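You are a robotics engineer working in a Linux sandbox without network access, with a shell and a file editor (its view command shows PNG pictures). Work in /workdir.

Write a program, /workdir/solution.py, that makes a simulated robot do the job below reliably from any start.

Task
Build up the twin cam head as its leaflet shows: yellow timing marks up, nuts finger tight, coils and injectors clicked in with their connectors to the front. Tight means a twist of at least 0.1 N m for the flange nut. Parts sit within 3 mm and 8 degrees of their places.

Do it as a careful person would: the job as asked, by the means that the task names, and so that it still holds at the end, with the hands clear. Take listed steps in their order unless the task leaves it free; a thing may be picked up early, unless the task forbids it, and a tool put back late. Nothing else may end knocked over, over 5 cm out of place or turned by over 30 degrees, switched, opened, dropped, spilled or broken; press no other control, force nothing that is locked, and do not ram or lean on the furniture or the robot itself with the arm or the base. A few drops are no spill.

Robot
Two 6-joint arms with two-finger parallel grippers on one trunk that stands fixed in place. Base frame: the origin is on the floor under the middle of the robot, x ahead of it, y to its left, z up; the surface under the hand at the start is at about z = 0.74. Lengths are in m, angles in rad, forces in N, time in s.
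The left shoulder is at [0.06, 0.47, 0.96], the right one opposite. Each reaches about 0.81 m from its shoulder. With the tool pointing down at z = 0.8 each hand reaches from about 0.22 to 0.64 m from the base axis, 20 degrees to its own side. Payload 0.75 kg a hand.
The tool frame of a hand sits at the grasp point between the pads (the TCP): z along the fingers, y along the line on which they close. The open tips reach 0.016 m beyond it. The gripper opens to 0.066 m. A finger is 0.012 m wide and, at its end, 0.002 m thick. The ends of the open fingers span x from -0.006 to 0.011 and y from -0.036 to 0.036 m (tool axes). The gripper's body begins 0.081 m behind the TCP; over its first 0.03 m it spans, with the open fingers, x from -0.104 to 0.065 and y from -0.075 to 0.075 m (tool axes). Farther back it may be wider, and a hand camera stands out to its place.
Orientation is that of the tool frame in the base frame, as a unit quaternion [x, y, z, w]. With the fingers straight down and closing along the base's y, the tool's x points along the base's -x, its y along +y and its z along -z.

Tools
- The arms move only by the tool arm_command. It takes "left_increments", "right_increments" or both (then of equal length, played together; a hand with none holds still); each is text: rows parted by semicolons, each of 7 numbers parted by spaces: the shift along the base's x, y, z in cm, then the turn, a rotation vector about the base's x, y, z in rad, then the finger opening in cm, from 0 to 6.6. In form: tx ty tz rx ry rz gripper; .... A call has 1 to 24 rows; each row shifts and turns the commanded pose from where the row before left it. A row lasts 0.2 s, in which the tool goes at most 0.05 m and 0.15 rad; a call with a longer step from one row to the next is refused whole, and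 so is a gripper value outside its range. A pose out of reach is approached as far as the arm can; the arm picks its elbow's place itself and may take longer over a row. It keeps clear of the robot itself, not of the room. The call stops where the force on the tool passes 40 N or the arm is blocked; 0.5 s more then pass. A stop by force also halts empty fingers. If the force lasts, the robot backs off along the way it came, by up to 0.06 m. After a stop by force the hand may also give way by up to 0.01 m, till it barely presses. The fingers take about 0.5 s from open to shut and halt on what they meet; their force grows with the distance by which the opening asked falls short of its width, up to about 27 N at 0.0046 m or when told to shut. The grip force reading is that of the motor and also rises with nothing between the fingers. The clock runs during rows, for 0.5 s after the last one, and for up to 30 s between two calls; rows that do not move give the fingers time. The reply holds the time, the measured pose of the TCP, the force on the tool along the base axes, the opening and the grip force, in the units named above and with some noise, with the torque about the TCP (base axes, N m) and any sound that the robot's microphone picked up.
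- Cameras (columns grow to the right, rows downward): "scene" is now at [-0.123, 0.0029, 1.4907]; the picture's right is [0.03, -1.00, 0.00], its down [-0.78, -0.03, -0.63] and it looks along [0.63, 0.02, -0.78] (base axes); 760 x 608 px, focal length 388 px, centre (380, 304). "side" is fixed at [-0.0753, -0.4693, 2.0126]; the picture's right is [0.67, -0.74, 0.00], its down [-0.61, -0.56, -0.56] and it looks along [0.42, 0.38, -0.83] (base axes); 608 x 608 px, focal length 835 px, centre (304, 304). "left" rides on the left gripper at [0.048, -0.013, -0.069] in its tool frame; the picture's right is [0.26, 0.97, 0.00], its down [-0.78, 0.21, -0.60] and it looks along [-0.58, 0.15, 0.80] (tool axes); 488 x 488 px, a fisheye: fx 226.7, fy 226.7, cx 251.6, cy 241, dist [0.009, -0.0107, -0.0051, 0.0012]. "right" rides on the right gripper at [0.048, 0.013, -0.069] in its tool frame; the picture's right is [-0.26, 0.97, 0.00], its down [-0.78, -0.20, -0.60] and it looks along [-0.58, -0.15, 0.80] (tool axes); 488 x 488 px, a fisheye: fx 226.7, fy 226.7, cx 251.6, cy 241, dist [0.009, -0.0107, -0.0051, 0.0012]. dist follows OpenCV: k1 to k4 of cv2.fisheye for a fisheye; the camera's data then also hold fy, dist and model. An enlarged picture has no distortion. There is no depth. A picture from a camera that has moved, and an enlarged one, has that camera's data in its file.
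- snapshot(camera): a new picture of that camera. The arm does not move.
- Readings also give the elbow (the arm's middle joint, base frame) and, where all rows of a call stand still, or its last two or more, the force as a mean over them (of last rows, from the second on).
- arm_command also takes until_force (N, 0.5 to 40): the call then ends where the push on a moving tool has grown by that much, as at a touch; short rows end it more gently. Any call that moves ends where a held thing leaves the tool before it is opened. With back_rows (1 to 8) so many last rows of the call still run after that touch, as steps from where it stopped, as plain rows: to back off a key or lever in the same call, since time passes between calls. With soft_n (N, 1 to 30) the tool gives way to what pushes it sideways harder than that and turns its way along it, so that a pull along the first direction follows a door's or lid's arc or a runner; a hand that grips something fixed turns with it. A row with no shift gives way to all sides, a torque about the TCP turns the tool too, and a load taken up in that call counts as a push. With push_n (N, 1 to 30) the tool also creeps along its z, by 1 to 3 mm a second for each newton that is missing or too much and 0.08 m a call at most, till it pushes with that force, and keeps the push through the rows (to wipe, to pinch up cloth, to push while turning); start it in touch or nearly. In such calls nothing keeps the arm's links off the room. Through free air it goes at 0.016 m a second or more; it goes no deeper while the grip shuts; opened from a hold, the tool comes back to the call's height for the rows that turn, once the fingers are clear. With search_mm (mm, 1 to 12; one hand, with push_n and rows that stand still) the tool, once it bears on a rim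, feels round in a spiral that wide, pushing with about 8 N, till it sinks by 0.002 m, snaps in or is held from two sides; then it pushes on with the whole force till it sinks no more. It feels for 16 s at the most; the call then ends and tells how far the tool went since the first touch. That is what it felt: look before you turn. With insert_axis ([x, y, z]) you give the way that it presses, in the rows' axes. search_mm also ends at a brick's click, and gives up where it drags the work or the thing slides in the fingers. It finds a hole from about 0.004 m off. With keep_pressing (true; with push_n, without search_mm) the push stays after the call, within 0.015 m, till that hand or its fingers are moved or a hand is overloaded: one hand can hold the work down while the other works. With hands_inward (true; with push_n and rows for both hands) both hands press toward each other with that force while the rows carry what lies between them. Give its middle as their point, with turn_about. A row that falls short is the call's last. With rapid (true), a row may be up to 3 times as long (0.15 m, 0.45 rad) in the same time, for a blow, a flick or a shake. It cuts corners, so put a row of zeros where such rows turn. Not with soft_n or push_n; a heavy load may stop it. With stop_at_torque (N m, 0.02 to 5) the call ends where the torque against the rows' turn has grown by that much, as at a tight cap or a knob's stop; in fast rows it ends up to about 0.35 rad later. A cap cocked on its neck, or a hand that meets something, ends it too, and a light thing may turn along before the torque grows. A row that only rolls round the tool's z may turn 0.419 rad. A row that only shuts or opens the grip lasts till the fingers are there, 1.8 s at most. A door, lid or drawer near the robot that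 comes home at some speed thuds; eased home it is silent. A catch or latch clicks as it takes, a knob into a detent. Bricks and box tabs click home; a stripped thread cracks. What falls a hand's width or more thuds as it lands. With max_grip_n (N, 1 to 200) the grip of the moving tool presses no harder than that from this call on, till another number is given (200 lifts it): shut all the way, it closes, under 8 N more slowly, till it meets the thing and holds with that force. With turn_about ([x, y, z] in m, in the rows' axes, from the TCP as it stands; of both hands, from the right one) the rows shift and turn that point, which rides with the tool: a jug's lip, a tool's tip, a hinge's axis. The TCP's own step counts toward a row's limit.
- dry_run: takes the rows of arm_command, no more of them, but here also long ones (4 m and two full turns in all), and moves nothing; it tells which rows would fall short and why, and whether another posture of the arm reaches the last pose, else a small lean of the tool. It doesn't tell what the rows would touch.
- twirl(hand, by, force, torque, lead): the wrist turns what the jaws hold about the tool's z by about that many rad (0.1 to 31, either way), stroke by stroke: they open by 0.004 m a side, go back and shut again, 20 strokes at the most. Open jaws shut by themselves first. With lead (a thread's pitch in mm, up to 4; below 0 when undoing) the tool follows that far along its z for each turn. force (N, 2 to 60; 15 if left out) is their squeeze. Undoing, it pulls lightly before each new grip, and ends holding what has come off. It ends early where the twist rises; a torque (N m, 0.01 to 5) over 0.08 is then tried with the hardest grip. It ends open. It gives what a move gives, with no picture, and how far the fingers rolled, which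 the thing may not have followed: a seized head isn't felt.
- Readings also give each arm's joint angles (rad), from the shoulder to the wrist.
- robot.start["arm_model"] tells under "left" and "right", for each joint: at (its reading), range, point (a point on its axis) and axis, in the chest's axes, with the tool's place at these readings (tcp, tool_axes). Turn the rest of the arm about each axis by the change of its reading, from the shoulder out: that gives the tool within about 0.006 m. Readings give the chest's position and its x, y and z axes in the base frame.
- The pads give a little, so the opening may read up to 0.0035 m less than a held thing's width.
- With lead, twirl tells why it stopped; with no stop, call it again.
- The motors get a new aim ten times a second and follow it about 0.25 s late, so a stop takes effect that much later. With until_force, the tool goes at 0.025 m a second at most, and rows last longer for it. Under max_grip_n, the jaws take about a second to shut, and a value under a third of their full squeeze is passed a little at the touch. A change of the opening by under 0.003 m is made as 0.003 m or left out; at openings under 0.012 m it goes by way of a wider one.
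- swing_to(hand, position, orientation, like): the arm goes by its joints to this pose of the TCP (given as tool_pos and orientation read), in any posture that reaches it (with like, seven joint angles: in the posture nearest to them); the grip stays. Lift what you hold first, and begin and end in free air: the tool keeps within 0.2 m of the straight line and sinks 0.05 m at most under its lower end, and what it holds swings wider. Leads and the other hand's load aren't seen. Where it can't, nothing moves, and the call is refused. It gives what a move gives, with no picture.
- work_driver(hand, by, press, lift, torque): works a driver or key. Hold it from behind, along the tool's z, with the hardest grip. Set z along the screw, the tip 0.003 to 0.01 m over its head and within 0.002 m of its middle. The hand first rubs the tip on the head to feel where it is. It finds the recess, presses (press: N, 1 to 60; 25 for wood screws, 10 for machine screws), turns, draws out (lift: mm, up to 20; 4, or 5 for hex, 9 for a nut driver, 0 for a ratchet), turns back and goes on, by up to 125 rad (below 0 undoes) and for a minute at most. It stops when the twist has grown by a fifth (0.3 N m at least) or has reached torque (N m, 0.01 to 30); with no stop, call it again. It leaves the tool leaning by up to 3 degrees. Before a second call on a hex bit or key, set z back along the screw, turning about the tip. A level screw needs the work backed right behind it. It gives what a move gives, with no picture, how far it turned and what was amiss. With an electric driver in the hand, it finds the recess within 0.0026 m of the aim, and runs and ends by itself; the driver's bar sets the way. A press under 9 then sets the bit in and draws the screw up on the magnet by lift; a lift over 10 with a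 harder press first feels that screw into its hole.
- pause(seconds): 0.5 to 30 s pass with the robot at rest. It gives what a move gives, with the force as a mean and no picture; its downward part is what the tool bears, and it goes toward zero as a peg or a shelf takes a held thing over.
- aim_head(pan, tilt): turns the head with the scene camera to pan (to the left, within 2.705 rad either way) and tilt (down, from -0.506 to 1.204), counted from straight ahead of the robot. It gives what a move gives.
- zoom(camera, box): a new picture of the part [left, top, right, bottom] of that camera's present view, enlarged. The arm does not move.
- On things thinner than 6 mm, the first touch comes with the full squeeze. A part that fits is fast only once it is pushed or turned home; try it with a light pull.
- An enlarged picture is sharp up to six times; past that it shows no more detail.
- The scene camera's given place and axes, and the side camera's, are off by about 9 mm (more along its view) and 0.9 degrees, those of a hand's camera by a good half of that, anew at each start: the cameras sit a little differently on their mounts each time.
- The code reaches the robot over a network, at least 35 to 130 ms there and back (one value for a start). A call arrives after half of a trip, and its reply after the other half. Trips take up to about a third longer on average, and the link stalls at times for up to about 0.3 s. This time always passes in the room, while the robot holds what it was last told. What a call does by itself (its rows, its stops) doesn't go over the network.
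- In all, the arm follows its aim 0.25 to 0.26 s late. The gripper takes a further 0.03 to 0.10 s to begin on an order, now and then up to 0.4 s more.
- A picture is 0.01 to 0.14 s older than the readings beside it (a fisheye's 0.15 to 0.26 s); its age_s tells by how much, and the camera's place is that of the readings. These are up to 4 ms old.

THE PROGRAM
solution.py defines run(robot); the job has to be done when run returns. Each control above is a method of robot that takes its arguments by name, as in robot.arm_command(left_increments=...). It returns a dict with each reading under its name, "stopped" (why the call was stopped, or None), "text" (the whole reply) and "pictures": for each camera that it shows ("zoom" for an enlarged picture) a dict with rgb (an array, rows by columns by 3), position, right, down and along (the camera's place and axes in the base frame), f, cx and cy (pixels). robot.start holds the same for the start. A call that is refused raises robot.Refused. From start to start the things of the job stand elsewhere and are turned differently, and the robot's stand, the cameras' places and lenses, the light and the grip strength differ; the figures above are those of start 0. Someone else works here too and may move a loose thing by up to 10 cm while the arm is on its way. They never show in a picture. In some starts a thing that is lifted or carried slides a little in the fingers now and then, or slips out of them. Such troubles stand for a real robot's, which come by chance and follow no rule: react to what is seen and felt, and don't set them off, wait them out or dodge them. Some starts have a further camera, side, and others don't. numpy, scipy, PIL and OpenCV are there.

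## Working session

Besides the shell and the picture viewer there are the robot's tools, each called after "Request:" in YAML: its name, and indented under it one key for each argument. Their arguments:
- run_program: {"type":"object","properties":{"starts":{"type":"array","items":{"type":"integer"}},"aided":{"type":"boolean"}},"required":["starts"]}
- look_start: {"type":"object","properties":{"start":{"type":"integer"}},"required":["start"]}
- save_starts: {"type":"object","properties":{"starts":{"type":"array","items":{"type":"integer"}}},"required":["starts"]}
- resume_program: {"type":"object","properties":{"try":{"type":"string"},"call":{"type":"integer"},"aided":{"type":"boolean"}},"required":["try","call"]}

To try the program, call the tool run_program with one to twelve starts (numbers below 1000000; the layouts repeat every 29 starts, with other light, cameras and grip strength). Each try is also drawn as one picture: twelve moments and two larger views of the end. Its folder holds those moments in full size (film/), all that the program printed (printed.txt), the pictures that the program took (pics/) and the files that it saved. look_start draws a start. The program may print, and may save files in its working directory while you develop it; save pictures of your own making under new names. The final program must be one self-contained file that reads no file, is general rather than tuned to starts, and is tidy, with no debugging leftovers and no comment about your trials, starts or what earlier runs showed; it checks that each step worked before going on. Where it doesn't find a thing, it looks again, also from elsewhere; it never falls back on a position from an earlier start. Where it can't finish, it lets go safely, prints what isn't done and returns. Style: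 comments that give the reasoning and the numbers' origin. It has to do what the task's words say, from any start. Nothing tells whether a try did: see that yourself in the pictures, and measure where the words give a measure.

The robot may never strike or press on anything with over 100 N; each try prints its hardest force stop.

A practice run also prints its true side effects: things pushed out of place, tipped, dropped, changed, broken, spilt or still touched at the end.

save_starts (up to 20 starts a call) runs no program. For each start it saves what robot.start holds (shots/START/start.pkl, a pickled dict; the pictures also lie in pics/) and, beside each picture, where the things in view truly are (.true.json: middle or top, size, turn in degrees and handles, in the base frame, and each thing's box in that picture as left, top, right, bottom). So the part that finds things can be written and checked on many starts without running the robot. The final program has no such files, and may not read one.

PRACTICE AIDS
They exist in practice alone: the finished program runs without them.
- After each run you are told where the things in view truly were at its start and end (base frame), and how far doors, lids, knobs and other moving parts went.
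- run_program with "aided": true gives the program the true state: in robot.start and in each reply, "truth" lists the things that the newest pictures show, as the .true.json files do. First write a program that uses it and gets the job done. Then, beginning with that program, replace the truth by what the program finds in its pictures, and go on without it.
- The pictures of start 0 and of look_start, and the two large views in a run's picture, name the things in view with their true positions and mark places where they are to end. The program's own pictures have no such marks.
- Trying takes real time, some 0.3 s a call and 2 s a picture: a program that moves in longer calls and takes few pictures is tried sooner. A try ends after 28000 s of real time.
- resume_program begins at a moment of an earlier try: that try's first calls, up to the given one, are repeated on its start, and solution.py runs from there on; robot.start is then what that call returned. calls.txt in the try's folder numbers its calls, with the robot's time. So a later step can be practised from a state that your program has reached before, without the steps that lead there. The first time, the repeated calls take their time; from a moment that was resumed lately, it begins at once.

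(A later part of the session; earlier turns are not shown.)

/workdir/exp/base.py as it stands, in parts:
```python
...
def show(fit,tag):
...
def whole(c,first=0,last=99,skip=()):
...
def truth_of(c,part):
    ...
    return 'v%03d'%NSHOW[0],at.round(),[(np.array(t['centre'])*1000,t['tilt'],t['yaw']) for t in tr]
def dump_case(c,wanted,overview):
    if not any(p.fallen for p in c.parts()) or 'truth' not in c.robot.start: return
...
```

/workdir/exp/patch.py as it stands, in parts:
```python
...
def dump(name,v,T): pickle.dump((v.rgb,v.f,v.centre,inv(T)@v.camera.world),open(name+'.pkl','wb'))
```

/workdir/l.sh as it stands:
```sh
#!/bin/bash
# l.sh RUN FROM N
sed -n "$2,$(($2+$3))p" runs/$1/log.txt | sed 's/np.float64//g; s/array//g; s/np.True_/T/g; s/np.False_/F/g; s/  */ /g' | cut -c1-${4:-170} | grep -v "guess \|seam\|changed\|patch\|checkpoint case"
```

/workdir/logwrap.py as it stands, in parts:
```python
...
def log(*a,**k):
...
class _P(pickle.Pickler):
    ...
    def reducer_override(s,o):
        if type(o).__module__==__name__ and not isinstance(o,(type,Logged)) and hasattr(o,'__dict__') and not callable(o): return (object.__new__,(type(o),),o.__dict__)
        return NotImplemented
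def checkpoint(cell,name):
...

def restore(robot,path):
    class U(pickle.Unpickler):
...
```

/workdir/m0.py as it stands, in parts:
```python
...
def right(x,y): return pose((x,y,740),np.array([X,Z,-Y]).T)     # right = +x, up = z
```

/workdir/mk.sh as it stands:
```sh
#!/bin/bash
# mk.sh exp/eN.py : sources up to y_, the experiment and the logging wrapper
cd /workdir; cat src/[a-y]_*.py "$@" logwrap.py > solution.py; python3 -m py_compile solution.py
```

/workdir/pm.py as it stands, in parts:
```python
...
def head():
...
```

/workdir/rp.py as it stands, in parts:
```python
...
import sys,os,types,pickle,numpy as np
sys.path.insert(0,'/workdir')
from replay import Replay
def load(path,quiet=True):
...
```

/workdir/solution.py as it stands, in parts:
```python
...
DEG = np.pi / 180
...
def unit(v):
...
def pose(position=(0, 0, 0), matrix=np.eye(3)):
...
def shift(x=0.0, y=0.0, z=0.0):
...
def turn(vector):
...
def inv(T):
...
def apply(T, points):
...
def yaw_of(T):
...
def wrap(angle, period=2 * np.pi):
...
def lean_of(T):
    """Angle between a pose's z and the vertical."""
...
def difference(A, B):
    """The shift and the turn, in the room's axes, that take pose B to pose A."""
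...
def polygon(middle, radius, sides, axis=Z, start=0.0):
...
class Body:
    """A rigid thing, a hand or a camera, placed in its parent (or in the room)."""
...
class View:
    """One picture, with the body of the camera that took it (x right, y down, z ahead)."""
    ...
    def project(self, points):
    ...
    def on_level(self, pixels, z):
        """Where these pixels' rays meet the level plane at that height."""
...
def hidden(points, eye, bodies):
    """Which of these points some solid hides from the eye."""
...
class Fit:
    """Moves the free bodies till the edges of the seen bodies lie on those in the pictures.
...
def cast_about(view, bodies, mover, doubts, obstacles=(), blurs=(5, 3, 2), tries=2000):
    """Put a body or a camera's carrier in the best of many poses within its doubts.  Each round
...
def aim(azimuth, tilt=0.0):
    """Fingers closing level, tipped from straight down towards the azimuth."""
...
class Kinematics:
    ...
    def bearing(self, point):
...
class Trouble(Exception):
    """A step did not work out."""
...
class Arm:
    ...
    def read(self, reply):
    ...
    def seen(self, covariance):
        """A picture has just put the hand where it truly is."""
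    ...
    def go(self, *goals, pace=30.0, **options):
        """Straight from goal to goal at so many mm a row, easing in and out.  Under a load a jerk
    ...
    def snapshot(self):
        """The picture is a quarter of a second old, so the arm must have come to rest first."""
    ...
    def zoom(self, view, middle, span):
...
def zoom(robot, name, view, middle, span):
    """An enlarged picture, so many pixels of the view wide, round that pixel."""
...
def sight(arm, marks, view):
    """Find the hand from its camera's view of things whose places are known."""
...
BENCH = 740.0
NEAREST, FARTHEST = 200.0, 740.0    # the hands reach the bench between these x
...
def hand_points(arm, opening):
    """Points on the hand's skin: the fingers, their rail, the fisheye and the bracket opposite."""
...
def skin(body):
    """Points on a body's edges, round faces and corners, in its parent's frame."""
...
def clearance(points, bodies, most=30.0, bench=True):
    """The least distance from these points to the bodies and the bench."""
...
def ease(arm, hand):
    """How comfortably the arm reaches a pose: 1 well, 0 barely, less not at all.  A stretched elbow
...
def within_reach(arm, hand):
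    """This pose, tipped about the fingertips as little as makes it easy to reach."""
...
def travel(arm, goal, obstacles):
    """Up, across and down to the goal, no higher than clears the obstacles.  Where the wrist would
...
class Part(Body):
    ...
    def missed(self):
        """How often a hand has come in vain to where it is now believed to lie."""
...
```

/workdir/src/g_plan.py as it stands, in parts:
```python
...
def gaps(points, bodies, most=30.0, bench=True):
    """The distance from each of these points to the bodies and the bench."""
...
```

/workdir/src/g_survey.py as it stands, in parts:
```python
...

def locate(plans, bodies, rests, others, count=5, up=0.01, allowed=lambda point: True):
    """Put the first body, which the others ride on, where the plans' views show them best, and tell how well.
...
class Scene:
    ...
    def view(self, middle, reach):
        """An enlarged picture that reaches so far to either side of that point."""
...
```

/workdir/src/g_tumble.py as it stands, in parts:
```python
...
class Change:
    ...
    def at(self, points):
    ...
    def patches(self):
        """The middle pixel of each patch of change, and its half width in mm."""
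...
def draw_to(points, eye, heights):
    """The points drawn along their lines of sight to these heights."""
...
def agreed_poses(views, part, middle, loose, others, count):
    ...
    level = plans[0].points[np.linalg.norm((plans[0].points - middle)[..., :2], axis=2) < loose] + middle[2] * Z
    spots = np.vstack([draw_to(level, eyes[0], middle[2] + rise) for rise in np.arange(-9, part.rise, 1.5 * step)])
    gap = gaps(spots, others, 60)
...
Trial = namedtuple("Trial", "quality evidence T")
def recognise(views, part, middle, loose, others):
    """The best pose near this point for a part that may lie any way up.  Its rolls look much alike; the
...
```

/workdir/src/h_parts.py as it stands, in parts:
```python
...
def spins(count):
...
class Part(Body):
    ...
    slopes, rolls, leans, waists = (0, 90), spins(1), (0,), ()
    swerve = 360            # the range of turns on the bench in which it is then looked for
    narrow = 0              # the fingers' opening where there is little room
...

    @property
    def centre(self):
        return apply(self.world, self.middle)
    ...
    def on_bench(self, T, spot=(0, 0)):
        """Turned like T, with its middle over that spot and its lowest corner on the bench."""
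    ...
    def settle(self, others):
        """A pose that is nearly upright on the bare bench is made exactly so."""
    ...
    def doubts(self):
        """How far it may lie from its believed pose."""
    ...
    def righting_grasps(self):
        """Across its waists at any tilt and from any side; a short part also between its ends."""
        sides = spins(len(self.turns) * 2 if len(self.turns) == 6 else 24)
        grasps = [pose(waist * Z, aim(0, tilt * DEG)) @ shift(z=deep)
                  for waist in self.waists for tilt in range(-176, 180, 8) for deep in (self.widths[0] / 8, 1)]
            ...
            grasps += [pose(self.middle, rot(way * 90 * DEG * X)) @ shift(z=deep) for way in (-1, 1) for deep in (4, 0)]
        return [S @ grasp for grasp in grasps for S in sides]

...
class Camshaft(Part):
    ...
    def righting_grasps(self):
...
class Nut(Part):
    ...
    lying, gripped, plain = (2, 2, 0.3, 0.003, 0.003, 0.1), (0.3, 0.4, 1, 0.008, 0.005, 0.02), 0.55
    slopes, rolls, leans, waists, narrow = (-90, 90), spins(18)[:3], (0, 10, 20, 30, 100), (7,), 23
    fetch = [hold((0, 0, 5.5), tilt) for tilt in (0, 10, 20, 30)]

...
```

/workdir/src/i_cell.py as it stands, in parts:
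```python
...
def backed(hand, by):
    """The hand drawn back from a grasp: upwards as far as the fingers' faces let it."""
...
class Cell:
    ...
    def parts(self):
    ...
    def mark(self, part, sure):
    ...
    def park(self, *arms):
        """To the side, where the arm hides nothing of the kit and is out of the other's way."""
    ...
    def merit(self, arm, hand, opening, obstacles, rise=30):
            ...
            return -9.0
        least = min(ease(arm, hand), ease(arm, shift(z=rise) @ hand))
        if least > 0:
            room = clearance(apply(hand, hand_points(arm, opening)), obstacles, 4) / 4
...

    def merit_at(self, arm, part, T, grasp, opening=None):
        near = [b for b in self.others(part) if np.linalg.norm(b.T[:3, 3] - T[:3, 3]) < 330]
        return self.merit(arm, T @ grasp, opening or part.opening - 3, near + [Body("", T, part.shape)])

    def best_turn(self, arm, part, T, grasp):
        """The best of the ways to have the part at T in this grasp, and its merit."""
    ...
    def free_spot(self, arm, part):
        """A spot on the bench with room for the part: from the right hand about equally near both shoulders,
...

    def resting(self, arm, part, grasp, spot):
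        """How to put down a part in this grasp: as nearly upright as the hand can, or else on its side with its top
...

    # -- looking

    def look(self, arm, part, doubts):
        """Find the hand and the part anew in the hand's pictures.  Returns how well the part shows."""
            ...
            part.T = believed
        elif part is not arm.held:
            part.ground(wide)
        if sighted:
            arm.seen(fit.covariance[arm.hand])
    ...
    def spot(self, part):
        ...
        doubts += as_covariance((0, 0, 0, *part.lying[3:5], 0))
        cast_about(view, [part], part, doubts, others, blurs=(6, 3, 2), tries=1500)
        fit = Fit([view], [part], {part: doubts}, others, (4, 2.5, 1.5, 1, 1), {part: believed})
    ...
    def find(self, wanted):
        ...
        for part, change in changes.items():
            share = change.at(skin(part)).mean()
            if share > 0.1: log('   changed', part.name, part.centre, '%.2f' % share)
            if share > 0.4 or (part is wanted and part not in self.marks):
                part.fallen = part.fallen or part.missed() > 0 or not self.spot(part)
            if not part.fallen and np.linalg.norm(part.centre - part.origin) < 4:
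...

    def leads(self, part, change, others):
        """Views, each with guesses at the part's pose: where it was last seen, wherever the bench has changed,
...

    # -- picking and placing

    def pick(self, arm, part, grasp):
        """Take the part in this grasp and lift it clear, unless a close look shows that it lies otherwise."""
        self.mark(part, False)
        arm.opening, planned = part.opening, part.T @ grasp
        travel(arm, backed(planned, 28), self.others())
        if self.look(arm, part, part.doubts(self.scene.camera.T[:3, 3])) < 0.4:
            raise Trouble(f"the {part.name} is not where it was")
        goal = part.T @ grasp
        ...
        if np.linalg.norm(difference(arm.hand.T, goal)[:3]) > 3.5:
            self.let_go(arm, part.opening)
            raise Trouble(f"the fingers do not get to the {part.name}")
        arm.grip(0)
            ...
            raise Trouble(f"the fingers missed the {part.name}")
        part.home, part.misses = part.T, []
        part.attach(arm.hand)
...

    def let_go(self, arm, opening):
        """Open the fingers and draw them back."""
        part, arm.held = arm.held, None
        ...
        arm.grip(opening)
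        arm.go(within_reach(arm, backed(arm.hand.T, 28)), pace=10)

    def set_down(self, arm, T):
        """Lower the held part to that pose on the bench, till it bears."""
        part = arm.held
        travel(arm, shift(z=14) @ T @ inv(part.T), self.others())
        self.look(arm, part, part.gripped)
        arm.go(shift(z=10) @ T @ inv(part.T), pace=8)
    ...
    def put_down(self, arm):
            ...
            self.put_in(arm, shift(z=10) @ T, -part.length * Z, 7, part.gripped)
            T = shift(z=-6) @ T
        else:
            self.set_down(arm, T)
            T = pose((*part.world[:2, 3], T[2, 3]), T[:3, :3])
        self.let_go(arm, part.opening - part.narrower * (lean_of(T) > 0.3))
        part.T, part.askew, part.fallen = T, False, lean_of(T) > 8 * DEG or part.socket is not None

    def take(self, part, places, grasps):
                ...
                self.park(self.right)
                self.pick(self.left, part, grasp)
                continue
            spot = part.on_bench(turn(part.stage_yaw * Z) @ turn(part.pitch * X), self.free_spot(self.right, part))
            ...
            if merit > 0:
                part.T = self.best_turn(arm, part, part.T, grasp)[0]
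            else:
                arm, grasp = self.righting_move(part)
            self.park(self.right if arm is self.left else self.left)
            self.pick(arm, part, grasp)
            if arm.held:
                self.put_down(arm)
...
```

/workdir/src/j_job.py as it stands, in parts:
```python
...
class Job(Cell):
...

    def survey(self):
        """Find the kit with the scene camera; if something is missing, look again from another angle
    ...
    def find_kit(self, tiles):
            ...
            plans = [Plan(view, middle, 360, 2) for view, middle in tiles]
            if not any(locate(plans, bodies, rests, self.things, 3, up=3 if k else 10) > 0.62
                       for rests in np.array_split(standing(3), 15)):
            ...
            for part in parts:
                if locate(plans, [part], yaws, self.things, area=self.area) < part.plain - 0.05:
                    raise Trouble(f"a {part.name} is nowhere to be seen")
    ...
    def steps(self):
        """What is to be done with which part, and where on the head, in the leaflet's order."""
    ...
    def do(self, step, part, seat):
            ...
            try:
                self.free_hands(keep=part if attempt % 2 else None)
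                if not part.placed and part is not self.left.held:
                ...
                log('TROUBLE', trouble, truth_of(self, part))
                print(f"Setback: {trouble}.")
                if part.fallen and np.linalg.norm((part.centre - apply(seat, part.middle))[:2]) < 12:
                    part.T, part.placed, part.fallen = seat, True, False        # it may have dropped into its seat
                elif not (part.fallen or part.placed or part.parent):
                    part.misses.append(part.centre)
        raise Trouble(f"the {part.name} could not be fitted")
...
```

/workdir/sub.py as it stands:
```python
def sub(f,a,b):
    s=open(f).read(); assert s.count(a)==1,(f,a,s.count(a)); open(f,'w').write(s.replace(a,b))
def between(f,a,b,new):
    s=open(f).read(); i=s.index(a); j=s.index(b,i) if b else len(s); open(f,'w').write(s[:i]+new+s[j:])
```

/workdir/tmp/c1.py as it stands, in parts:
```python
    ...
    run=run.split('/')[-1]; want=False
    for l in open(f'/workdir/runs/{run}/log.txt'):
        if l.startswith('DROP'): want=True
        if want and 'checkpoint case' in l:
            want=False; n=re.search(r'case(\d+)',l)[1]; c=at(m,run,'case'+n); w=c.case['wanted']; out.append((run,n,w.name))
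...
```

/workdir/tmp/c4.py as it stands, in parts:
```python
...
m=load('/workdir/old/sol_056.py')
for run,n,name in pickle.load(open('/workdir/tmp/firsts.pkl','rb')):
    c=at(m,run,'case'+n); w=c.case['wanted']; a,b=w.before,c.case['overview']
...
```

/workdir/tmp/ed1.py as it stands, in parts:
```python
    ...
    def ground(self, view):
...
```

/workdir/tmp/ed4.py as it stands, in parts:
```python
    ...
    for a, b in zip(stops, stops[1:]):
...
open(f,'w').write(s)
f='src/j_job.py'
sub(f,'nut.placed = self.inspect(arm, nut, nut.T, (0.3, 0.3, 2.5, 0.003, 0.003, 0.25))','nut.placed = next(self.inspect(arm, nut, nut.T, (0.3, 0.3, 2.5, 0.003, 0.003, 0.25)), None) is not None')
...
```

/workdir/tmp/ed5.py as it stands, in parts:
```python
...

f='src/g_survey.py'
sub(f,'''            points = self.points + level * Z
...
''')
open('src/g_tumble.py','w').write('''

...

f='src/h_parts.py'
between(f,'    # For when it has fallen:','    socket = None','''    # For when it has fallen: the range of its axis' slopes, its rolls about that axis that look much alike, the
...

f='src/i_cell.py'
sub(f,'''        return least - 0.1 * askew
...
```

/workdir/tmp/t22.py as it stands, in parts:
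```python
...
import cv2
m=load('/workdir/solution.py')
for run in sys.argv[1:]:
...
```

```bash
cd /workdir && cat > tmp/ed6.py <<'E'
from sub import *
f='src/h_parts.py'
sub(f,'''        sides = spins(len(self.turns) * 2 if len(self.turns) == 6 else 24)
''','')
sub(f,'for grasp in grasps for S in sides]','for grasp in grasps for S in spins(self.sides)]')
sub(f,'''    swerve = 360  ''','''    sides = 24              # from how many sides it can be gripped
    swerve = 360  ''')
sub(f,'''    slopes, rolls, leans, waists, narrow = (-90, 90), spins(18)[:3], (0, 10, 20, 30, 100), (7,), 23
''','''    slopes, rolls, leans, waists, sides, narrow = (-90, 90), spins(18)[:3], (0, 10, 20, 30, 100), (7,), 12, 23
''')
f='src/g_tumble.py'
sub(f,'np.arange(-9, part.rise, 1.5 * step)','np.arange(-9, part.rise + 4, 1.5 * step)')
f='src/i_cell.py'
between(f,'    def resting(','    # -- looking','''    def resting(self, arm, part, grasp, spot, limit=np.inf):
        """How to put down a part in this grasp: as nearly upright as the hand can, or else on its side with its top
        away from the arm, whence it is the easiest to right.  Returns the degrees still amiss, and the pose."""
        keel, options = part.keel(grasp), []
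        for lean, sign, off in itertools.product(part.leans, (1, -1), range(-180, 180, 20)):
            if part.waists and lean > 45:
                yaw, amiss = arm.kinematics.bearing(np.r_[spot, 0]) + np.pi * (sign < 0), lean + 0.3 * abs(off)
            else:
                yaw, amiss = part.stage_yaw + yaw_of(keel), lean + 0.45 * abs(wrap(off, 360 / len(part.turns)))
            if (lean or sign > 0) and amiss < limit:
                options.append((amiss, turn((yaw + off * DEG) * Z) @ turn(part.pitch * X) @ turn(sign * lean * DEG * Y) @ inv(keel)))
        best = (limit, None)
        for amiss, T in sorted(options, key=lambda option: option[0]):
            if amiss < best[0] and (T @ grasp)[2, 2] < -0.5:
                T = part.on_bench(T, spot) if part.socket is None or lean_of(T) > 0.1 else pose(part.socket + 6 * Z, T[:3, :3])
                merit = self.merit_at(arm, part, T, grasp, part.narrow * (lean_of(T) > 0.3))
                if merit > 0.08:
                    best = min(best, (amiss + 50 * max(0, 0.6 - merit), T), key=lambda option: option[0])
        return best

    def approach(self, arm, part, grasp, opening):
        """The least merit on the way into this grasp, at that opening."""
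        least = 1.0
        for back in (0, 12, 28, 50):
            if least > 0:
                least = min(least, self.merit_at(arm, part, part.T, inv(part.T) @ backed(part.T @ grasp, back), opening - 1.5, 0))
        return least

    def righting_move(self, part):
        """The arm, the grasp and the opening that get a part the farthest towards where the left hand can take it.
        In a tight place that counts less than a safe grasp, and after a miss chance has a say."""
        grasps = [g for g in part.righting_grasps() if (part.T @ g)[2, 2] < -0.55 and abs((part.T @ g)[2, 1]) < 0.72]
        best, options = (np.inf, None, None), []
        for arm, grasp in itertools.product((self.left, self.right), grasps):
            merit = self.approach(arm, part, grasp, part.narrow)
            if merit > 0.05:
                risk = 150 * max(0, 0.55 - merit) + 30 * (part.T @ grasp)[2, 1] ** 2 + 20 * part.misses * arm.random.random()
                options.append((risk - 2 * np.clip(apply(inv(grasp), part.middle) @ -Z, 0, 3), arm, grasp))
        spots = {arm: self.free_spot(arm, part) for arm in (self.left, self.right)}
        for risk, arm, grasp in sorted(options, key=lambda option: option[0]):
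            if risk < best[0]:
                amiss, T = self.resting(arm, part, grasp, spots[arm], best[0] - risk)
                if T is not None and np.linalg.norm(difference(T, part.T) / np.repeat((30, 0.3), 3)) > 1:
                    best = (risk + amiss, arm, grasp)
        _, arm, grasp = best
        if arm is None:
            raise Trouble(f"no hand can get at the {part.name}")
        log(' righting', part.name, arm.side, '%.0f' % best[0], len(grasps), len(options), 'merit %.2f' % self.approach(arm, part, grasp, part.narrow), 'tool', (part.T @ grasp)[:3, 2], 'closing', (part.T @ grasp)[:3, 1], 'at', grasp[:3, 3], 'lean %.0f' % (lean_of(part.T) / DEG))
        return arm, grasp, max((part.opening, part.narrow), key=lambda opening: self.approach(arm, part, grasp, opening))

''')
sub(f,'def merit_at(self, arm, part, T, grasp, opening=None):','def merit_at(self, arm, part, T, grasp, opening=None, rise=30):')
sub(f,'near + [Body("", T, part.shape)])','near + [Body("", T, part.shape)], rise)')
sub(f,'''        least = min(ease(arm, hand), ease(arm, shift(z=rise) @ hand))
''','''        least = min(ease(arm, shift(z=z) @ hand) for z in {0, rise})
''')
sub(f,'cast_about(view, [part], part, doubts, others','cast_about([view], [part], part, doubts, others')
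sub(f,'''            share = change.at(skin(part)).mean()
''','''            share = np.mean(change.at(skin(part)) > 12)
''')
sub(f,'part.missed() > 0','part.misses > 0')
between(f,'    def leads(','    # -- picking and placing','''    def sites(self, part, change, others):
        """Points near which the part may be, and how near.  They lie on the lines of sight along which something has
        changed, wherever these pass just over a surface, and lastly below where the part was last seen."""
        def surfaces(line):
            line = line[(gaps(line, others) < 16) & (gaps(line, others) > 0)]
            while len(line):
                yield line[0]
                line = line[line[:, 2] > line[0, 2] + part.rise + 12]

        last, eye, heights = part.centre, self.scene.camera.T[:3, 3], BENCH + np.arange(14, 160, 4)
        found = [(130, last, 20)]
        for pixel, half in change.patches():
            line = draw_to(change.view.on_level(pixel, BENCH), eye, heights)
            emptied = np.linalg.norm(draw_to(line[0], eye, part.origin[2]) - part.origin) < half
            for k, point in enumerate(surfaces(line[~hidden(line, eye, others)])):
                if self.allowed(point) and half < 250:
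                    unlikely = np.linalg.norm((point - last)[:2]) + 100 * (emptied + k + (half < 0.5 * part.reach))
                    found.append((unlikely, point, abs(half - 0.7 * part.reach) + 15))
        found = [site[1:] for site in sorted(found, key=lambda site: site[0])[:6]]
        below = np.array([(*last[:2], z) for z in heights])
        return found + [(point, 120) for point in surfaces(below) if point[2] > BENCH + 40][:1] + [(below[0], 140)]

    def views_of(self, middle, reach, others):
        """The scene camera's view of all within that reach of a point, and two from a hand, from other sides."""
        def worth(hand):
            eye = apply(hand, arm.camera.T[:3, 3])
            apart = min(np.linalg.norm(unit(eye - middle) - unit(view.camera.T[:3, 3] - middle)) for view in views)
            return min(apart, 0.8) - np.mean(hidden(ring, eye, others))

        def keep(view):
            view.camera = Body("camera", view.camera.world)
            views.append(view)

        self.park(self.left, self.right)
        views, arm, far = [], self.left if middle[1] > 0 else self.right, np.clip(2.2 * reach, 200, 320)
        keep(self.scene.view(middle, reach + 30))
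        ring = np.vstack([polygon(middle, radius, 8) for radius in (0.2 * reach, 0.5 * reach)])
        # The point is to show a little beyond the fingertips, where the open fingers hide the least.
        back = shift(*far * np.array((0.2, 0, -1)) - arm.camera.T[:3, 3])
        hands = [pose(middle, aim(arm.kinematics.bearing(middle) + turned * DEG, tilt * DEG)) @ back
                 for turned in range(-100, 101, 20) for tilt in (-25, -10, 5, 15, 25, 35, 45)]
        hands = [T for T in hands if self.merit(arm, T, 66, others, 0) > 0.25 and clearance(apply(T, hand_points(arm, 66)), others) > 15]
        for _ in range(2 * bool(hands)):
            arm.opening = 66
            travel(arm, max(hands, key=worth), others)
            wide = arm.snapshot()
            if fit := sight(arm, self.marks, wide):
                arm.seen(fit.covariance[arm.hand])
            keep(arm.zoom(wide, wide.project(middle), min(2 * wide.f * (reach + 10) / far, 320)))
        return views

    def search(self, part, change):
        """Look for a part that has fallen or is not where it was."""
        self.mark(part, False)
        others = self.others(*[b for b in self.parts() if b.fallen])
        best = last = Trial(0, 0, part.T)
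        for middle, loose in self.sites(part, change, others):
            views, part.T = self.views_of(middle, loose + part.reach, others), last.T
            dump_site(self, part, views, middle, loose)     # DEV
            if len(views) > 1:
                trial = recognise(views, part, middle, loose, others)
                part.T = trial.T; show(Fit(views, [part], {}, others, (1,)), 'find_' + part.name)     # DEV
                log('   site', middle, '%.0f' % loose, '-> %.2f' % trial.quality, part.centre, 'lean %.0f' % (lean_of(part.T) / DEG))
                best = max(best, trial, key=lambda trial: trial.quality)
            if best.quality > part.plain + 0.05:
                break
        part.fallen = best.quality < part.plain - 0.1
        part.T = last.T if part.fallen else best.T
        part.settle(others)
        log('  not found' if part.fallen else '  FOUND', part.name, '%.2f' % best.quality, part.askew, part.centre, 'z', part.T[:3, 2], truth_of(self, part))

''')
sub(f,'''    def pick(self, arm, part, grasp):
''','''    def pick(self, arm, part, grasp, opening):
''')
sub(f,'arm.opening, planned = part.opening, part.T @ grasp','arm.opening, planned = opening, part.T @ grasp')
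sub(f,'''        if self.look(arm, part, part.doubts(self.scene.camera.T[:3, 3])) < 0.4:
''','''        if self.look(arm, part, part.doubts()) < 0.4 and not part.misses:       # after a miss, three views have just shown it
''')
sub(f,'''            self.let_go(arm, part.opening)
            raise Trouble(f"the fingers do not''','''            self.let_go(arm, opening)
            raise Trouble(f"the fingers do not''')
sub(f,'''            self.let_go(arm, part.opening)
            raise Trouble(f"the fingers missed''','''            self.let_go(arm, opening)
            raise Trouble(f"the fingers missed''')
sub(f,'part.home, part.misses = part.T, []','part.home, part.misses = part.T, 0')
sub(f,'''    def let_go(self, arm, opening):
        """Open the fingers and draw them back."""''','''    def let_go(self, arm, opening, lengthwise=False):
        """Open the fingers and draw them back: upwards, or along their length where something overhangs them."""''')
sub(f,'''        arm.go(within_reach(arm, backed(arm.hand.T, 28)), pace=10)
''','''        arm.go(within_reach(arm, arm.hand.T @ shift(z=-55) if lengthwise else backed(arm.hand.T, 28)), pace=10)
''')
sub(f,'''        part = arm.held
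        if part.weight > 3: ''','''        part = arm.held
        part.ready = False
        if part.weight > 3: ''')
sub(f,'''            T = shift(z=-6) @ T
''','''            T = shift(z=-6) @ T
            self.let_go(arm, part.opening, lengthwise=True)
''')
sub(f,'''        self.let_go(arm, part.opening - part.narrower * (lean_of(T) > 0.3))
''','''            self.let_go(arm, part.narrow if lean_of(T) > 0.3 else part.opening)
''')
sub(f,'''                self.pick(self.left, part, grasp)
''','''                part.ready = True
                self.pick(self.left, part, grasp, part.opening)
''')
sub(f,'''                part.T = self.best_turn(arm, part, part.T, grasp)[0]
            else:
                arm, grasp = self.righting_move(part)
''','''                part.T, opening = self.best_turn(arm, part, part.T, grasp)[0], part.opening
            else:
                arm, grasp, opening = self.righting_move(part)
''')
sub(f,'''            self.pick(arm, part, grasp)
''','''            part.ready = False
            self.pick(arm, part, grasp, opening)
''')
sub(f,'''        part = arm.held
        part.ready = False
''','''        part = arm.held
''')
f='src/j_job.py'
between(f,'    @property\n    def area','    def survey','''    def allowed(self, point):
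        """Whether a part may be taken from there.  The kit lies round the head; farther off stands other
        work, with nuts of its own."""
        return NEAREST < point[0] < FARTHEST and (not self.things or np.linalg.norm((point - self.head.T[:3, 3])[:2]) < 660)

''')
sub(f,'self.things, area=self.area)','self.things, self.allowed)')
sub(f,'rests, self.things, 3, up=','rests, self.things, self.allowed, 3, up=')
sub(f,'keep=part if attempt % 2 else None','keep=part if attempt % 2 and part.ready else None')
sub(f,'part.misses.append(part.centre)','part.misses += 1')
sub(f,'''                print(f"Setback: {trouble}.")
                if part.fallen''','''                report(f"Setback: {trouble}.")
                if part.fallen''')
sub('src/g_survey.py','others, count=5, up=0.01, allowed=lambda point: True):','others, allowed, count=5, up=0.01):')
between('exp/base.py','def dump_case',None,'''def report(t): pass
def dump_case(c,wanted,overview):
    if any(p.fallen for p in c.parts()):
        c.case=dict(wanted=wanted,overview=overview); checkpoint(c,'case%d'%c.robot.n); del c.case
def _gs(s): return dict(s.__dict__,smooth=None,fields={})
def dump_site(c,part,views,middle,loose):
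    n=c.robot.n; others=c.others(*[b for b in c.parts() if b.fallen]); truth=c.robot.snapshot(camera='scene').get('truth')
    pickle.dump(dict(part=part.name,T=part.T,middle=middle,loose=loose,head=c.head.T,truth=truth,others=[(b.name,b.T) for b in others],views=[(v.rgb,v.f,v.centre,v.camera.T) for v in views]),open('site%d.pkl'%n,'wb')); log('   [site%d]'%n,end='')
''')
sub('logwrap.py','''and not callable(o): return (object.__new__,(type(o),),o.__dict__)''','''and not callable(o): return (object.__new__,(type(o),),_gs(o) if isinstance(o,View) else o.__dict__)''')
sub('logwrap.py','''def restore(''','''def _ss(s,d): s.__dict__.update(d); s.fields={}; s.smooth=cv2.GaussianBlur(s.rgb.astype(np.float32),(0,0),0.7)
View.__setstate__=_ss
def restore(''')
E
python3 tmp/ed6.py; ./mk.sh exp/base.py exp/slip.py exp/dA.py; df -h /workdir | tail -1; du -sh runs
cat > tmp/g1.py <<'E'
# grasp coverage on the true landing poses of tappets
import sys; sys.path.insert(0,'/workdir')
from rp import *
import time
m=load('/workdir/solution.py'); last=[None]
m.log=lambda *a,**k: last.__setitem__(0,a)
for k,(run,n,name) in enumerate(pickle.load(open('/workdir/tmp/firsts.pkl','rb'))):
    if name!='tappet' or k%2!=int(sys.argv[1]): continue
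    c=at(m,run,'case'+n); w=c.case['wanted']; A=c.head.T@m.shift(-595,-125,-740)
    for p in c.parts(): p.rise=min(p.reach,55); p.misses=0
    tr=[(m.apply(A,np.array(t['centre'])*1000),t) for t in c.case['truth'] if 'tappet' in t['name'] and 'tray' not in t['name']]
    tr=[(p,t) for p,t in tr if min(np.linalg.norm(p-o.centre) for o in c.tappets if o is not w)>5 and (t['tilt']>3)]
    if not tr: continue
    p,t=min(tr,key=lambda x:np.linalg.norm(x[0]-w.centre))
    # the direction of the axis from the old search
    import re
    L=open(f'/workdir/runs/{run}/log.txt').read(); L=L[L.index('checkpoint case'+n):]; f=re.search(r'FOUND.* z \[(.*?)\]',L); z=np.array(f[1].split(),float); az=np.arctan2(z[1],z[0])
    w.T=m.shift(*p)@m.turn(az*m.Z)@m.turn((t['tilt'] if z[2]*np.cos(t['tilt']*m.DEG)>=0 else 180-t['tilt'])*m.DEG*m.Y)@m.shift(*-w.middle); t0=time.time()
    try: c.righting_move(w); o=' '.join(str(x) for x in last[0][2:-1])
    except m.Trouble as e: o='NONE'
    print(run[-2:],n,np.round(np.array(t['centre'])*1000),t['tilt'],re.sub(' +',' ',o),'%.0fs'%(time.time()-t0),flush=True)
E
(timeout 550 python3 tmp/g1.py 0 > tmp/o0 2>&1 & timeout 550 python3 tmp/g1.py 1 > tmp/o1 2>&1; wait); cat tmp/o0 tmp/o1
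```

```text
/dev/vda        252G   61G   21G  75% /
59G	runs
58 65 [586. 329. 759.] 77 left 84 380 42 merit 0.75 tool [ 0.04 0.03 -1. ] closing [-0.61 0.79 0. ] at [ 3.43 0. 11.39] 7s
58 294 [618. 487. 754.] 90 left 84 380 6 merit 1.00 tool [ 0.26 0.02 -0.97] closing [-0.08 1. 0. ] at [ 3.86 -1.06 12.35] 6s
58 659 [618. 487. 754.] 90 left 14 380 46 merit 0.60 tool [ 0.44 0. -0.9 ] closing [0. 1. 0.] at [ 3.13 -0. 10.47] 8s
59 65 [581. 344. 761.] 89 left 19 372 41 merit 0.60 tool [ 0.33 -0.52 -0.79] closing [-0.84 0.22 -0.5 ] at [ 0.78 -0.45 11.56] 6s
59 583 [588. 334. 761.] 62 NONE 7s
59 737 [585. 376. 759.] 79 left 14 380 41 merit 0.81 tool [ 0.26 0. -0.97] closing [-0. 1. 0.] at [ 3.13 -0. 10.47] 9s
59 1151 [553. 189. 831.] 142 left 123 624 16 merit 0.40 tool [ 0.32 0.2 -0.93] closing [ 0.52 -0.85 0. ] at [ 0.87 0. 12.5 ] 11s
61 426 [332. 638. 754.] 90 left -6 380 197 merit 0.62 tool [ 0.17 0.65 -0.74] closing [ 0.97 -0.26 0. ] at [2.59 0. 9.67] 6s
62 297 [705. 230. 754.] 90 NONE 7s
62 642 [592. 480. 760.] 67 left 96 380 109 merit 0.70 tool [ 0.02 0.42 -0.91] closing [-1. 0.04 0. ] at [ 3.49 -0. 11.88] 7s
63 249 [526. 367. 760.] 72 left 13 380 140 merit 0.64 tool [ 0.28 -0.64 -0.72] closing [-0.92 -0.4 0. ] at [ 3.13 0. 10.47] 9s
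63 428 [401. 333. 752.] 180 left 116 672 59 merit 0.64 tool [-0.18 -0.67 -0.72] closing [-0.97 0.26 -0. ] at [ 0.18 -0.67 12.72] 10s
64 160 [706. 132. 754.] 90 NONE 7s
64 465 [617. 391. 757.] 36 left -6 612 40 merit 0.81 tool [ 0.34 0. -0.94] closing [-0. 1. 0.] at [ 0.96 -0. 8.65] 9s
64 773 [582. 480. 757.] 90 left -6 380 69 merit 0.65 tool [ 0.64 0.42 -0.64] closing [-0.55 0.84 0. ] at [ 2.24 -0. 9.33] 5s
58 176 [595. 454. 765.] 44 left 82 624 6 merit 0.08 tool [ 0.08 -0.83 -0.55] closing [ 0.51 0.51 -0.69] at [-0. -0.64 11.23] 12s
58 529 [540. 250. 760.] 180 left 102 672 53 merit 0.60 tool [ 0.39 -0.68 -0.62] closing [0.87 0.5 0. ] at [-1.37 -2.38 14.15] 12s
58 741 [552. 175. 836.] 180 left 102 672 273 merit 0.61 tool [ 0.56 0.56 -0.62] closing [-0.71 0.71 -0. ] at [-1.94 1.94 14.15] 18s
59 281 [591. 378. 760.] 72 left -4 392 79 merit 0.56 tool [ 0.13 -0.65 -0.75] closing [ 0.97 -0.09 0.25] at [ 1.79 -0.48 9.04] 7s
59 671 [588. 334. 761.] 62 NONE 6s
59 994 [524. 429. 755.] 180 left 102 672 389 merit 0.65 tool [ 0.2 0.76 -0.62] closing [-0.97 0.26 0. ] at [ 0.71 -2.65 14.15] 18s
62 66 [591. 299. 761.] 91 left 25 372 38 merit 0.51 tool [ 0.16 -0.59 -0.79] closing [ 0.96 -0.09 0.26] at [ 0.8 -0.21 11.44] 7s
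62 547 [538. 401. 759.] 180 left 106 672 110 merit 0.58 tool [ 0.39 0.68 -0.62] closing [-0.87 0.5 -0. ] at [-0.39 0.68 12.62] 10s
63 340 [579. 372. 759.] 77 left 10 380 83 merit 0.71 tool [ 0.28 0.65 -0.71] closing [-0.92 0.39 0. ] at [ 0.53 -0. 11.15] 9s
64 216 [617. 391. 757.] 36 left -6 612 61 merit 0.77 tool [ 0.61 0.33 -0.72] closing [-0.47 0.88 0. ] at [-0.49 0. 8.55] 10s
64 546 [604. 221. 862.] 180 left 102 672 171 merit 0.62 tool [ 0.56 0.56 -0.62] closing [-0.71 0.71 0. ] at [ 1.94 -1.94 14.15] 16s
65 96 [582. 385. 759.] 76 left 3 380 65 merit 0.60 tool [ 0.02 -0.41 -0.91] closing [-0.82 0.52 -0.25] at [ 2.79 -0.75 10.05] 7s
65 547 [507. 437. 761.] 90 left -4 380 96 merit 0.60 tool [ 0.56 -0.55 -0.62] closing [ 0.51 0.82 -0.26] at [2.17 0.58 9.33] 8s
```

```bash
cd /workdir && du -s runs/* | sort -n | awk '{split($2,a,"[/_]"); s[a[2]]+=$1} END{for(k in s) if(s[k]>500000) print k, int(s[k]/1000)"M"}' | sort | tr '\n' ' '; rm -rf runs/055_*/pics runs/0[0-4]*_*/film runs/0[0-4]*/v*.jpg runs/05[0-4]*/v*.jpg runs/05[0-4]*/ck_*; rm -f runs/056_*/case*.png; df -h /workdir | tail -1
cat > exp/r1.py <<'E'
def experiment(robot):
    c=restore(robot,'/workdir/runs/056_start62/ck_case66.pkl'); k=[s[1] for s in c.steps()].index(c.case['wanted'])
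    for p in c.parts(): p.rise=min(p.reach,55); p.misses=0
    whole(c,k,k)
E
./mk.sh exp/base.py exp/r1.py; sed -n 64,68p runs/056_start62/calls.txt | cut -c1-100
```

```text
046 2493M 052 602M 053 6630M 054 799M 055 6010M 056 43483M /dev/vda        252G   49G   33G  61% /
64 102.8 s zoom
65 103.0 s zoom
66 103.1 s zoom
67 103.4 s snapshot
68 103.6 s zoom
```

Request:
resume_program:
  try: "056_start62"
  call: 66
  aided: true

```text
start 62: the program ran to its end; ended at 141 s after 17 calls; force stops 0; side effects: none; picture: runs/057_start62/film.png
truly, at the start (base frame, m): bucket tappet middle [0.525, 0.325, 0.755], turned -90.0 degrees; bucket tappet middle [0.525, 0.377, 0.755], turned -90.0 degrees; bucket tappet middle [0.525, 0.429, 0.755], turned -90.0 degrees; bucket tappet middle [0.525, 0.481, 0.755], turned -90.0 degrees; bucket tappet middle [0.581, 0.325, 0.755], turned -90.0 degrees; bucket tappet middle [0.581, 0.377, 0.755], turned -90.0 degrees; bucket tappet middle [0.581, 0.429, 0.755], turned -90.0 degrees; bucket tappet middle [0.581, 0.481, 0.755], turned -90.0 degrees; blue banded camshaft middle [0.619, -0.18, 0.773], turned -90.0 degrees; red banded camshaft middle [0.683, -0.18, 0.773], turned -90.0 degrees; bearing bridge middle [0.447, -0.023, 0.749], turned -8.0 degrees; bearing bridge middle [0.55, -0.105, 0.749], turned 0.0 degrees; flange nut middle [0.454, -0.212, 0.746], turned -63.0 degrees; flange nut middle [0.563, -0.345, 0.746], turned -70.0 degrees; flange nut middle [0.47, -0.273, 0.746], turned -112.0 degrees; flange nut middle [0.561, -0.29, 0.746], turned -56.0 degrees
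truly, at the end (base frame, m): bucket tappet middle [0.525, 0.325, 0.755], turned -90.0 degrees; bucket tappet middle [0.525, 0.377, 0.755], turned -90.0 degrees; bucket tappet middle [0.525, 0.429, 0.755], turned -90.0 degrees; bucket tappet middle [0.525, 0.481, 0.755], turned -90.0 degrees; bucket tappet middle [0.591, 0.299, 0.761], turned 173.0 degrees; bucket tappet middle [0.581, 0.377, 0.755], turned -90.0 degrees; bucket tappet middle [0.581, 0.429, 0.755], turned -90.0 degrees; bucket tappet middle [0.581, 0.481, 0.755], turned -90.0 degrees; blue banded camshaft middle [0.619, -0.18, 0.773], turned -90.0 degrees; red banded camshaft middle [0.683, -0.18, 0.773], turned -90.0 degrees; bearing bridge middle [0.447, -0.023, 0.749], turned -8.0 degrees; bearing bridge middle [0.55, -0.105, 0.749], turned 0.0 degrees; flange nut middle [0.454, -0.212, 0.746], turned -63.0 degrees; flange nut middle [0.563, -0.345, 0.746], turned -70.0 degrees; flange nut middle [0.47, -0.273, 0.746], turned -112.0 degrees; flange nut middle [0.561, -0.29, 0.746], turned -56.0 degrees
Traceback (most recent call last):
  File "solution.py", line 2536, in run
    try: experiment(Logged(robot))
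         ~~~~~~~~~~^^^^^^^^^^^^^^^
  File "solution.py", line 2514, in experiment
    whole(c,k,k)
    ~~~~~^^^^^^^
  File "solution.py", line 2490, in whole
    try: c.do(*s)
         ~~~~^^^^
  File "solution.py", line 2423, in do
    return step(part, seat)
  File "solution.py", line 2228, in fit_tappet
    self.take(tappet, [shift(z=2) @ seat], tappet.fit)
    ~~~~~~~~~^^^^^^^^^^^^^^^^^^^^^^^^^^^^^^^^^^^^^^^^^
  File "solution.py", line 2036, in take
    self.pick(arm, part, grasp, opening)
    ~~~~~~~~~^^^^^^^^^^^^^^^^^^^^^^^^^^^
  File "solution.py", line 1944, in pick
    if self.look(arm, part, part.doubts()) < 0.4 and not part.misses:       # after a miss, three views have just shown it
       ~~~~~~~~~^^^^^^^^^^^^^^^^^^^^^^^^^^
  File "solution.py", line 1829, in look
    part.ground(wide)
    ^^^^^^^^^^^
AttributeError: 'Tappet' object has no attribute 'ground'
```

```bash
cd /workdir && python3 - <<'E'
from sub import *
sub('src/i_cell.py','''        elif part is not arm.held:
            part.ground(wide)
''','')
E
./mk.sh exp/base.py exp/r1.py; ./l.sh 057_start62 1 30 220; python3 mos.py 1 500 057_start62/v001
```

```text
===== fit_tappet [ 45. -62. 71.] attempt 0 t 100.4 call 67
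 [site78] trials 0.66 0.64 0.37 0.36 0.24 0.23 0.18 0.23
 [v001] site [585.21 318.67 754. ] 43 -> 0.78 [592.22 304. 760.53] lean 92
 FOUND tappet 0.78 True [592.22 304. 760.53] z [-0.09 -1. -0.03] ('v002', ([591., 299., 761.]), [(([591., 299., 761.]), 91, 173.0), (([525., 325., 755.]), 0, -90.0)])
 grasp tappet left merit 0.70 tool [ 0.64 0. -0.77] [ 3.06 0. 17.57]
 grasp tappet left merit -0.48 tool [ 0.64 0. -0.77] [ 3.06 0. 17.57]
 grasp tappet right merit -1.00 tool [ 0. 0. -1.] [ 0. 0. 12.]
 righting tappet left 90 332 27 merit 0.61 tool [ 0.21 0.01 -0.98] closing [0.09 1. 0.03] at [ 0.03 0.01 12.35] lean 92
 [v003] look tappet marks 0.79 part 0.54 0.67 [ 0.59 -0.66 -0.67 1.55 0.53 0.14] hand [ 0.04 -0.01 0.01 -0. -0.02 0.01]
```

View /workdir/tmp/a.jpg

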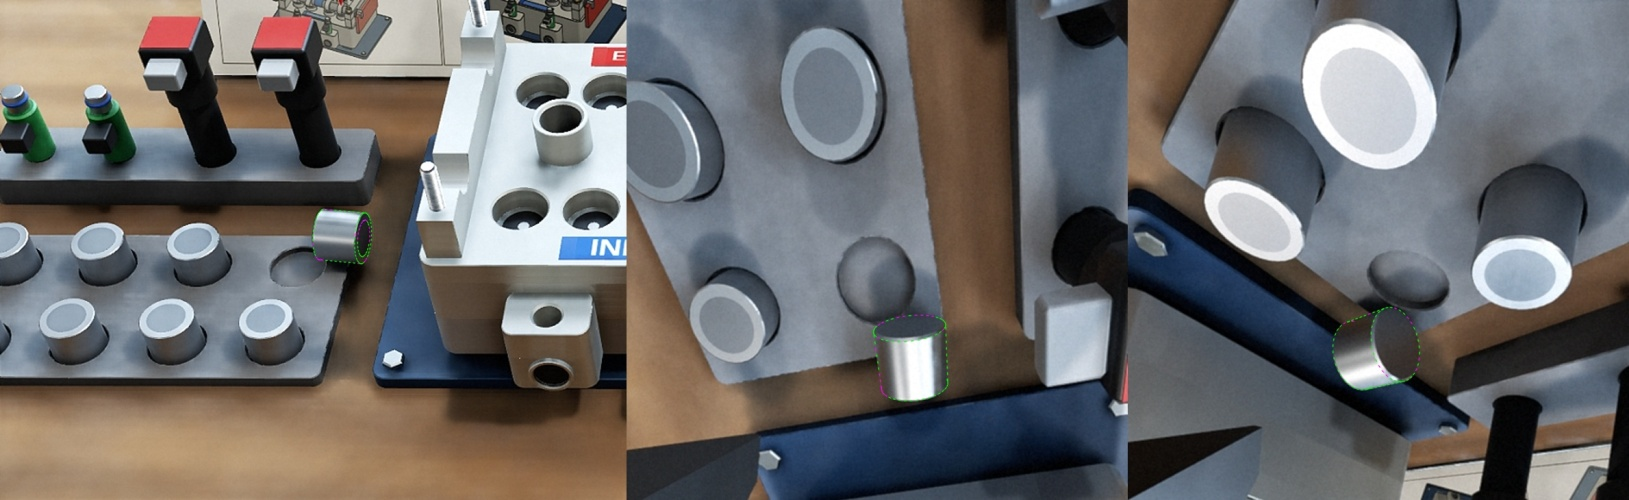

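```bash
cd /workdir && grep -c "ground" solution.py; ls runs | tail -3; ./mk.sh exp/base.py exp/r1.py
```

```text
0
056_start64
056_start65
057_start62
```

Request:
resume_program:
  try: "056_start62"
  call: 66
  aided: true

```text
start 62: the program ran to its end; ended at 527 s after 231 calls; force stops 0; side effects: none; picture: runs/058_start62/film.png
truly, at the start (base frame, m): bucket tappet middle [0.525, 0.325, 0.755], turned -90.0 degrees; bucket tappet middle [0.525, 0.377, 0.755], turned -90.0 degrees; bucket tappet middle [0.525, 0.429, 0.755], turned -90.0 degrees; bucket tappet middle [0.525, 0.481, 0.755], turned -90.0 degrees; bucket tappet middle [0.581, 0.325, 0.755], turned -90.0 degrees; bucket tappet middle [0.581, 0.377, 0.755], turned -90.0 degrees; bucket tappet middle [0.581, 0.429, 0.755], turned -90.0 degrees; bucket tappet middle [0.581, 0.481, 0.755], turned -90.0 degrees; blue banded camshaft middle [0.619, -0.18, 0.773], turned -90.0 degrees; red banded camshaft middle [0.683, -0.18, 0.773], turned -90.0 degrees; bearing bridge middle [0.447, -0.023, 0.749], turned -8.0 degrees; bearing bridge middle [0.55, -0.105, 0.749], turned 0.0 degrees; flange nut middle [0.454, -0.212, 0.746], turned -63.0 degrees; flange nut middle [0.563, -0.345, 0.746], turned -70.0 degrees; flange nut middle [0.47, -0.273, 0.746], turned -112.0 degrees; flange nut middle [0.561, -0.29, 0.746], turned -56.0 degrees
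truly, at the end (base frame, m): bucket tappet middle [0.525, 0.325, 0.755], turned -90.0 degrees; bucket tappet middle [0.525, 0.377, 0.755], turned -90.0 degrees; bucket tappet middle [0.525, 0.429, 0.755], turned -90.0 degrees; bucket tappet middle [0.525, 0.481, 0.755], turned -90.0 degrees; bucket tappet middle [0.64, 0.063, 0.823], turned -123.0 degrees; bucket tappet middle [0.581, 0.377, 0.755], turned -90.0 degrees; bucket tappet middle [0.581, 0.429, 0.755], turned -90.0 degrees; bucket tappet middle [0.581, 0.481, 0.755], turned -90.0 degrees; blue banded camshaft middle [0.619, -0.18, 0.773], turned -90.0 degrees; red banded camshaft middle [0.683, -0.18, 0.773], turned -90.0 degrees; bearing bridge middle [0.447, -0.023, 0.749], turned -8.0 degrees; bearing bridge middle [0.55, -0.105, 0.749], turned 0.0 degrees; flange nut middle [0.454, -0.212, 0.746], turned -63.0 degrees; flange nut middle [0.563, -0.345, 0.746], turned -70.0 degrees; flange nut middle [0.47, -0.273, 0.746], turned -112.0 degrees; flange nut middle [0.561, -0.29, 0.746], turned -56.0 degrees
ALL DONE []
```

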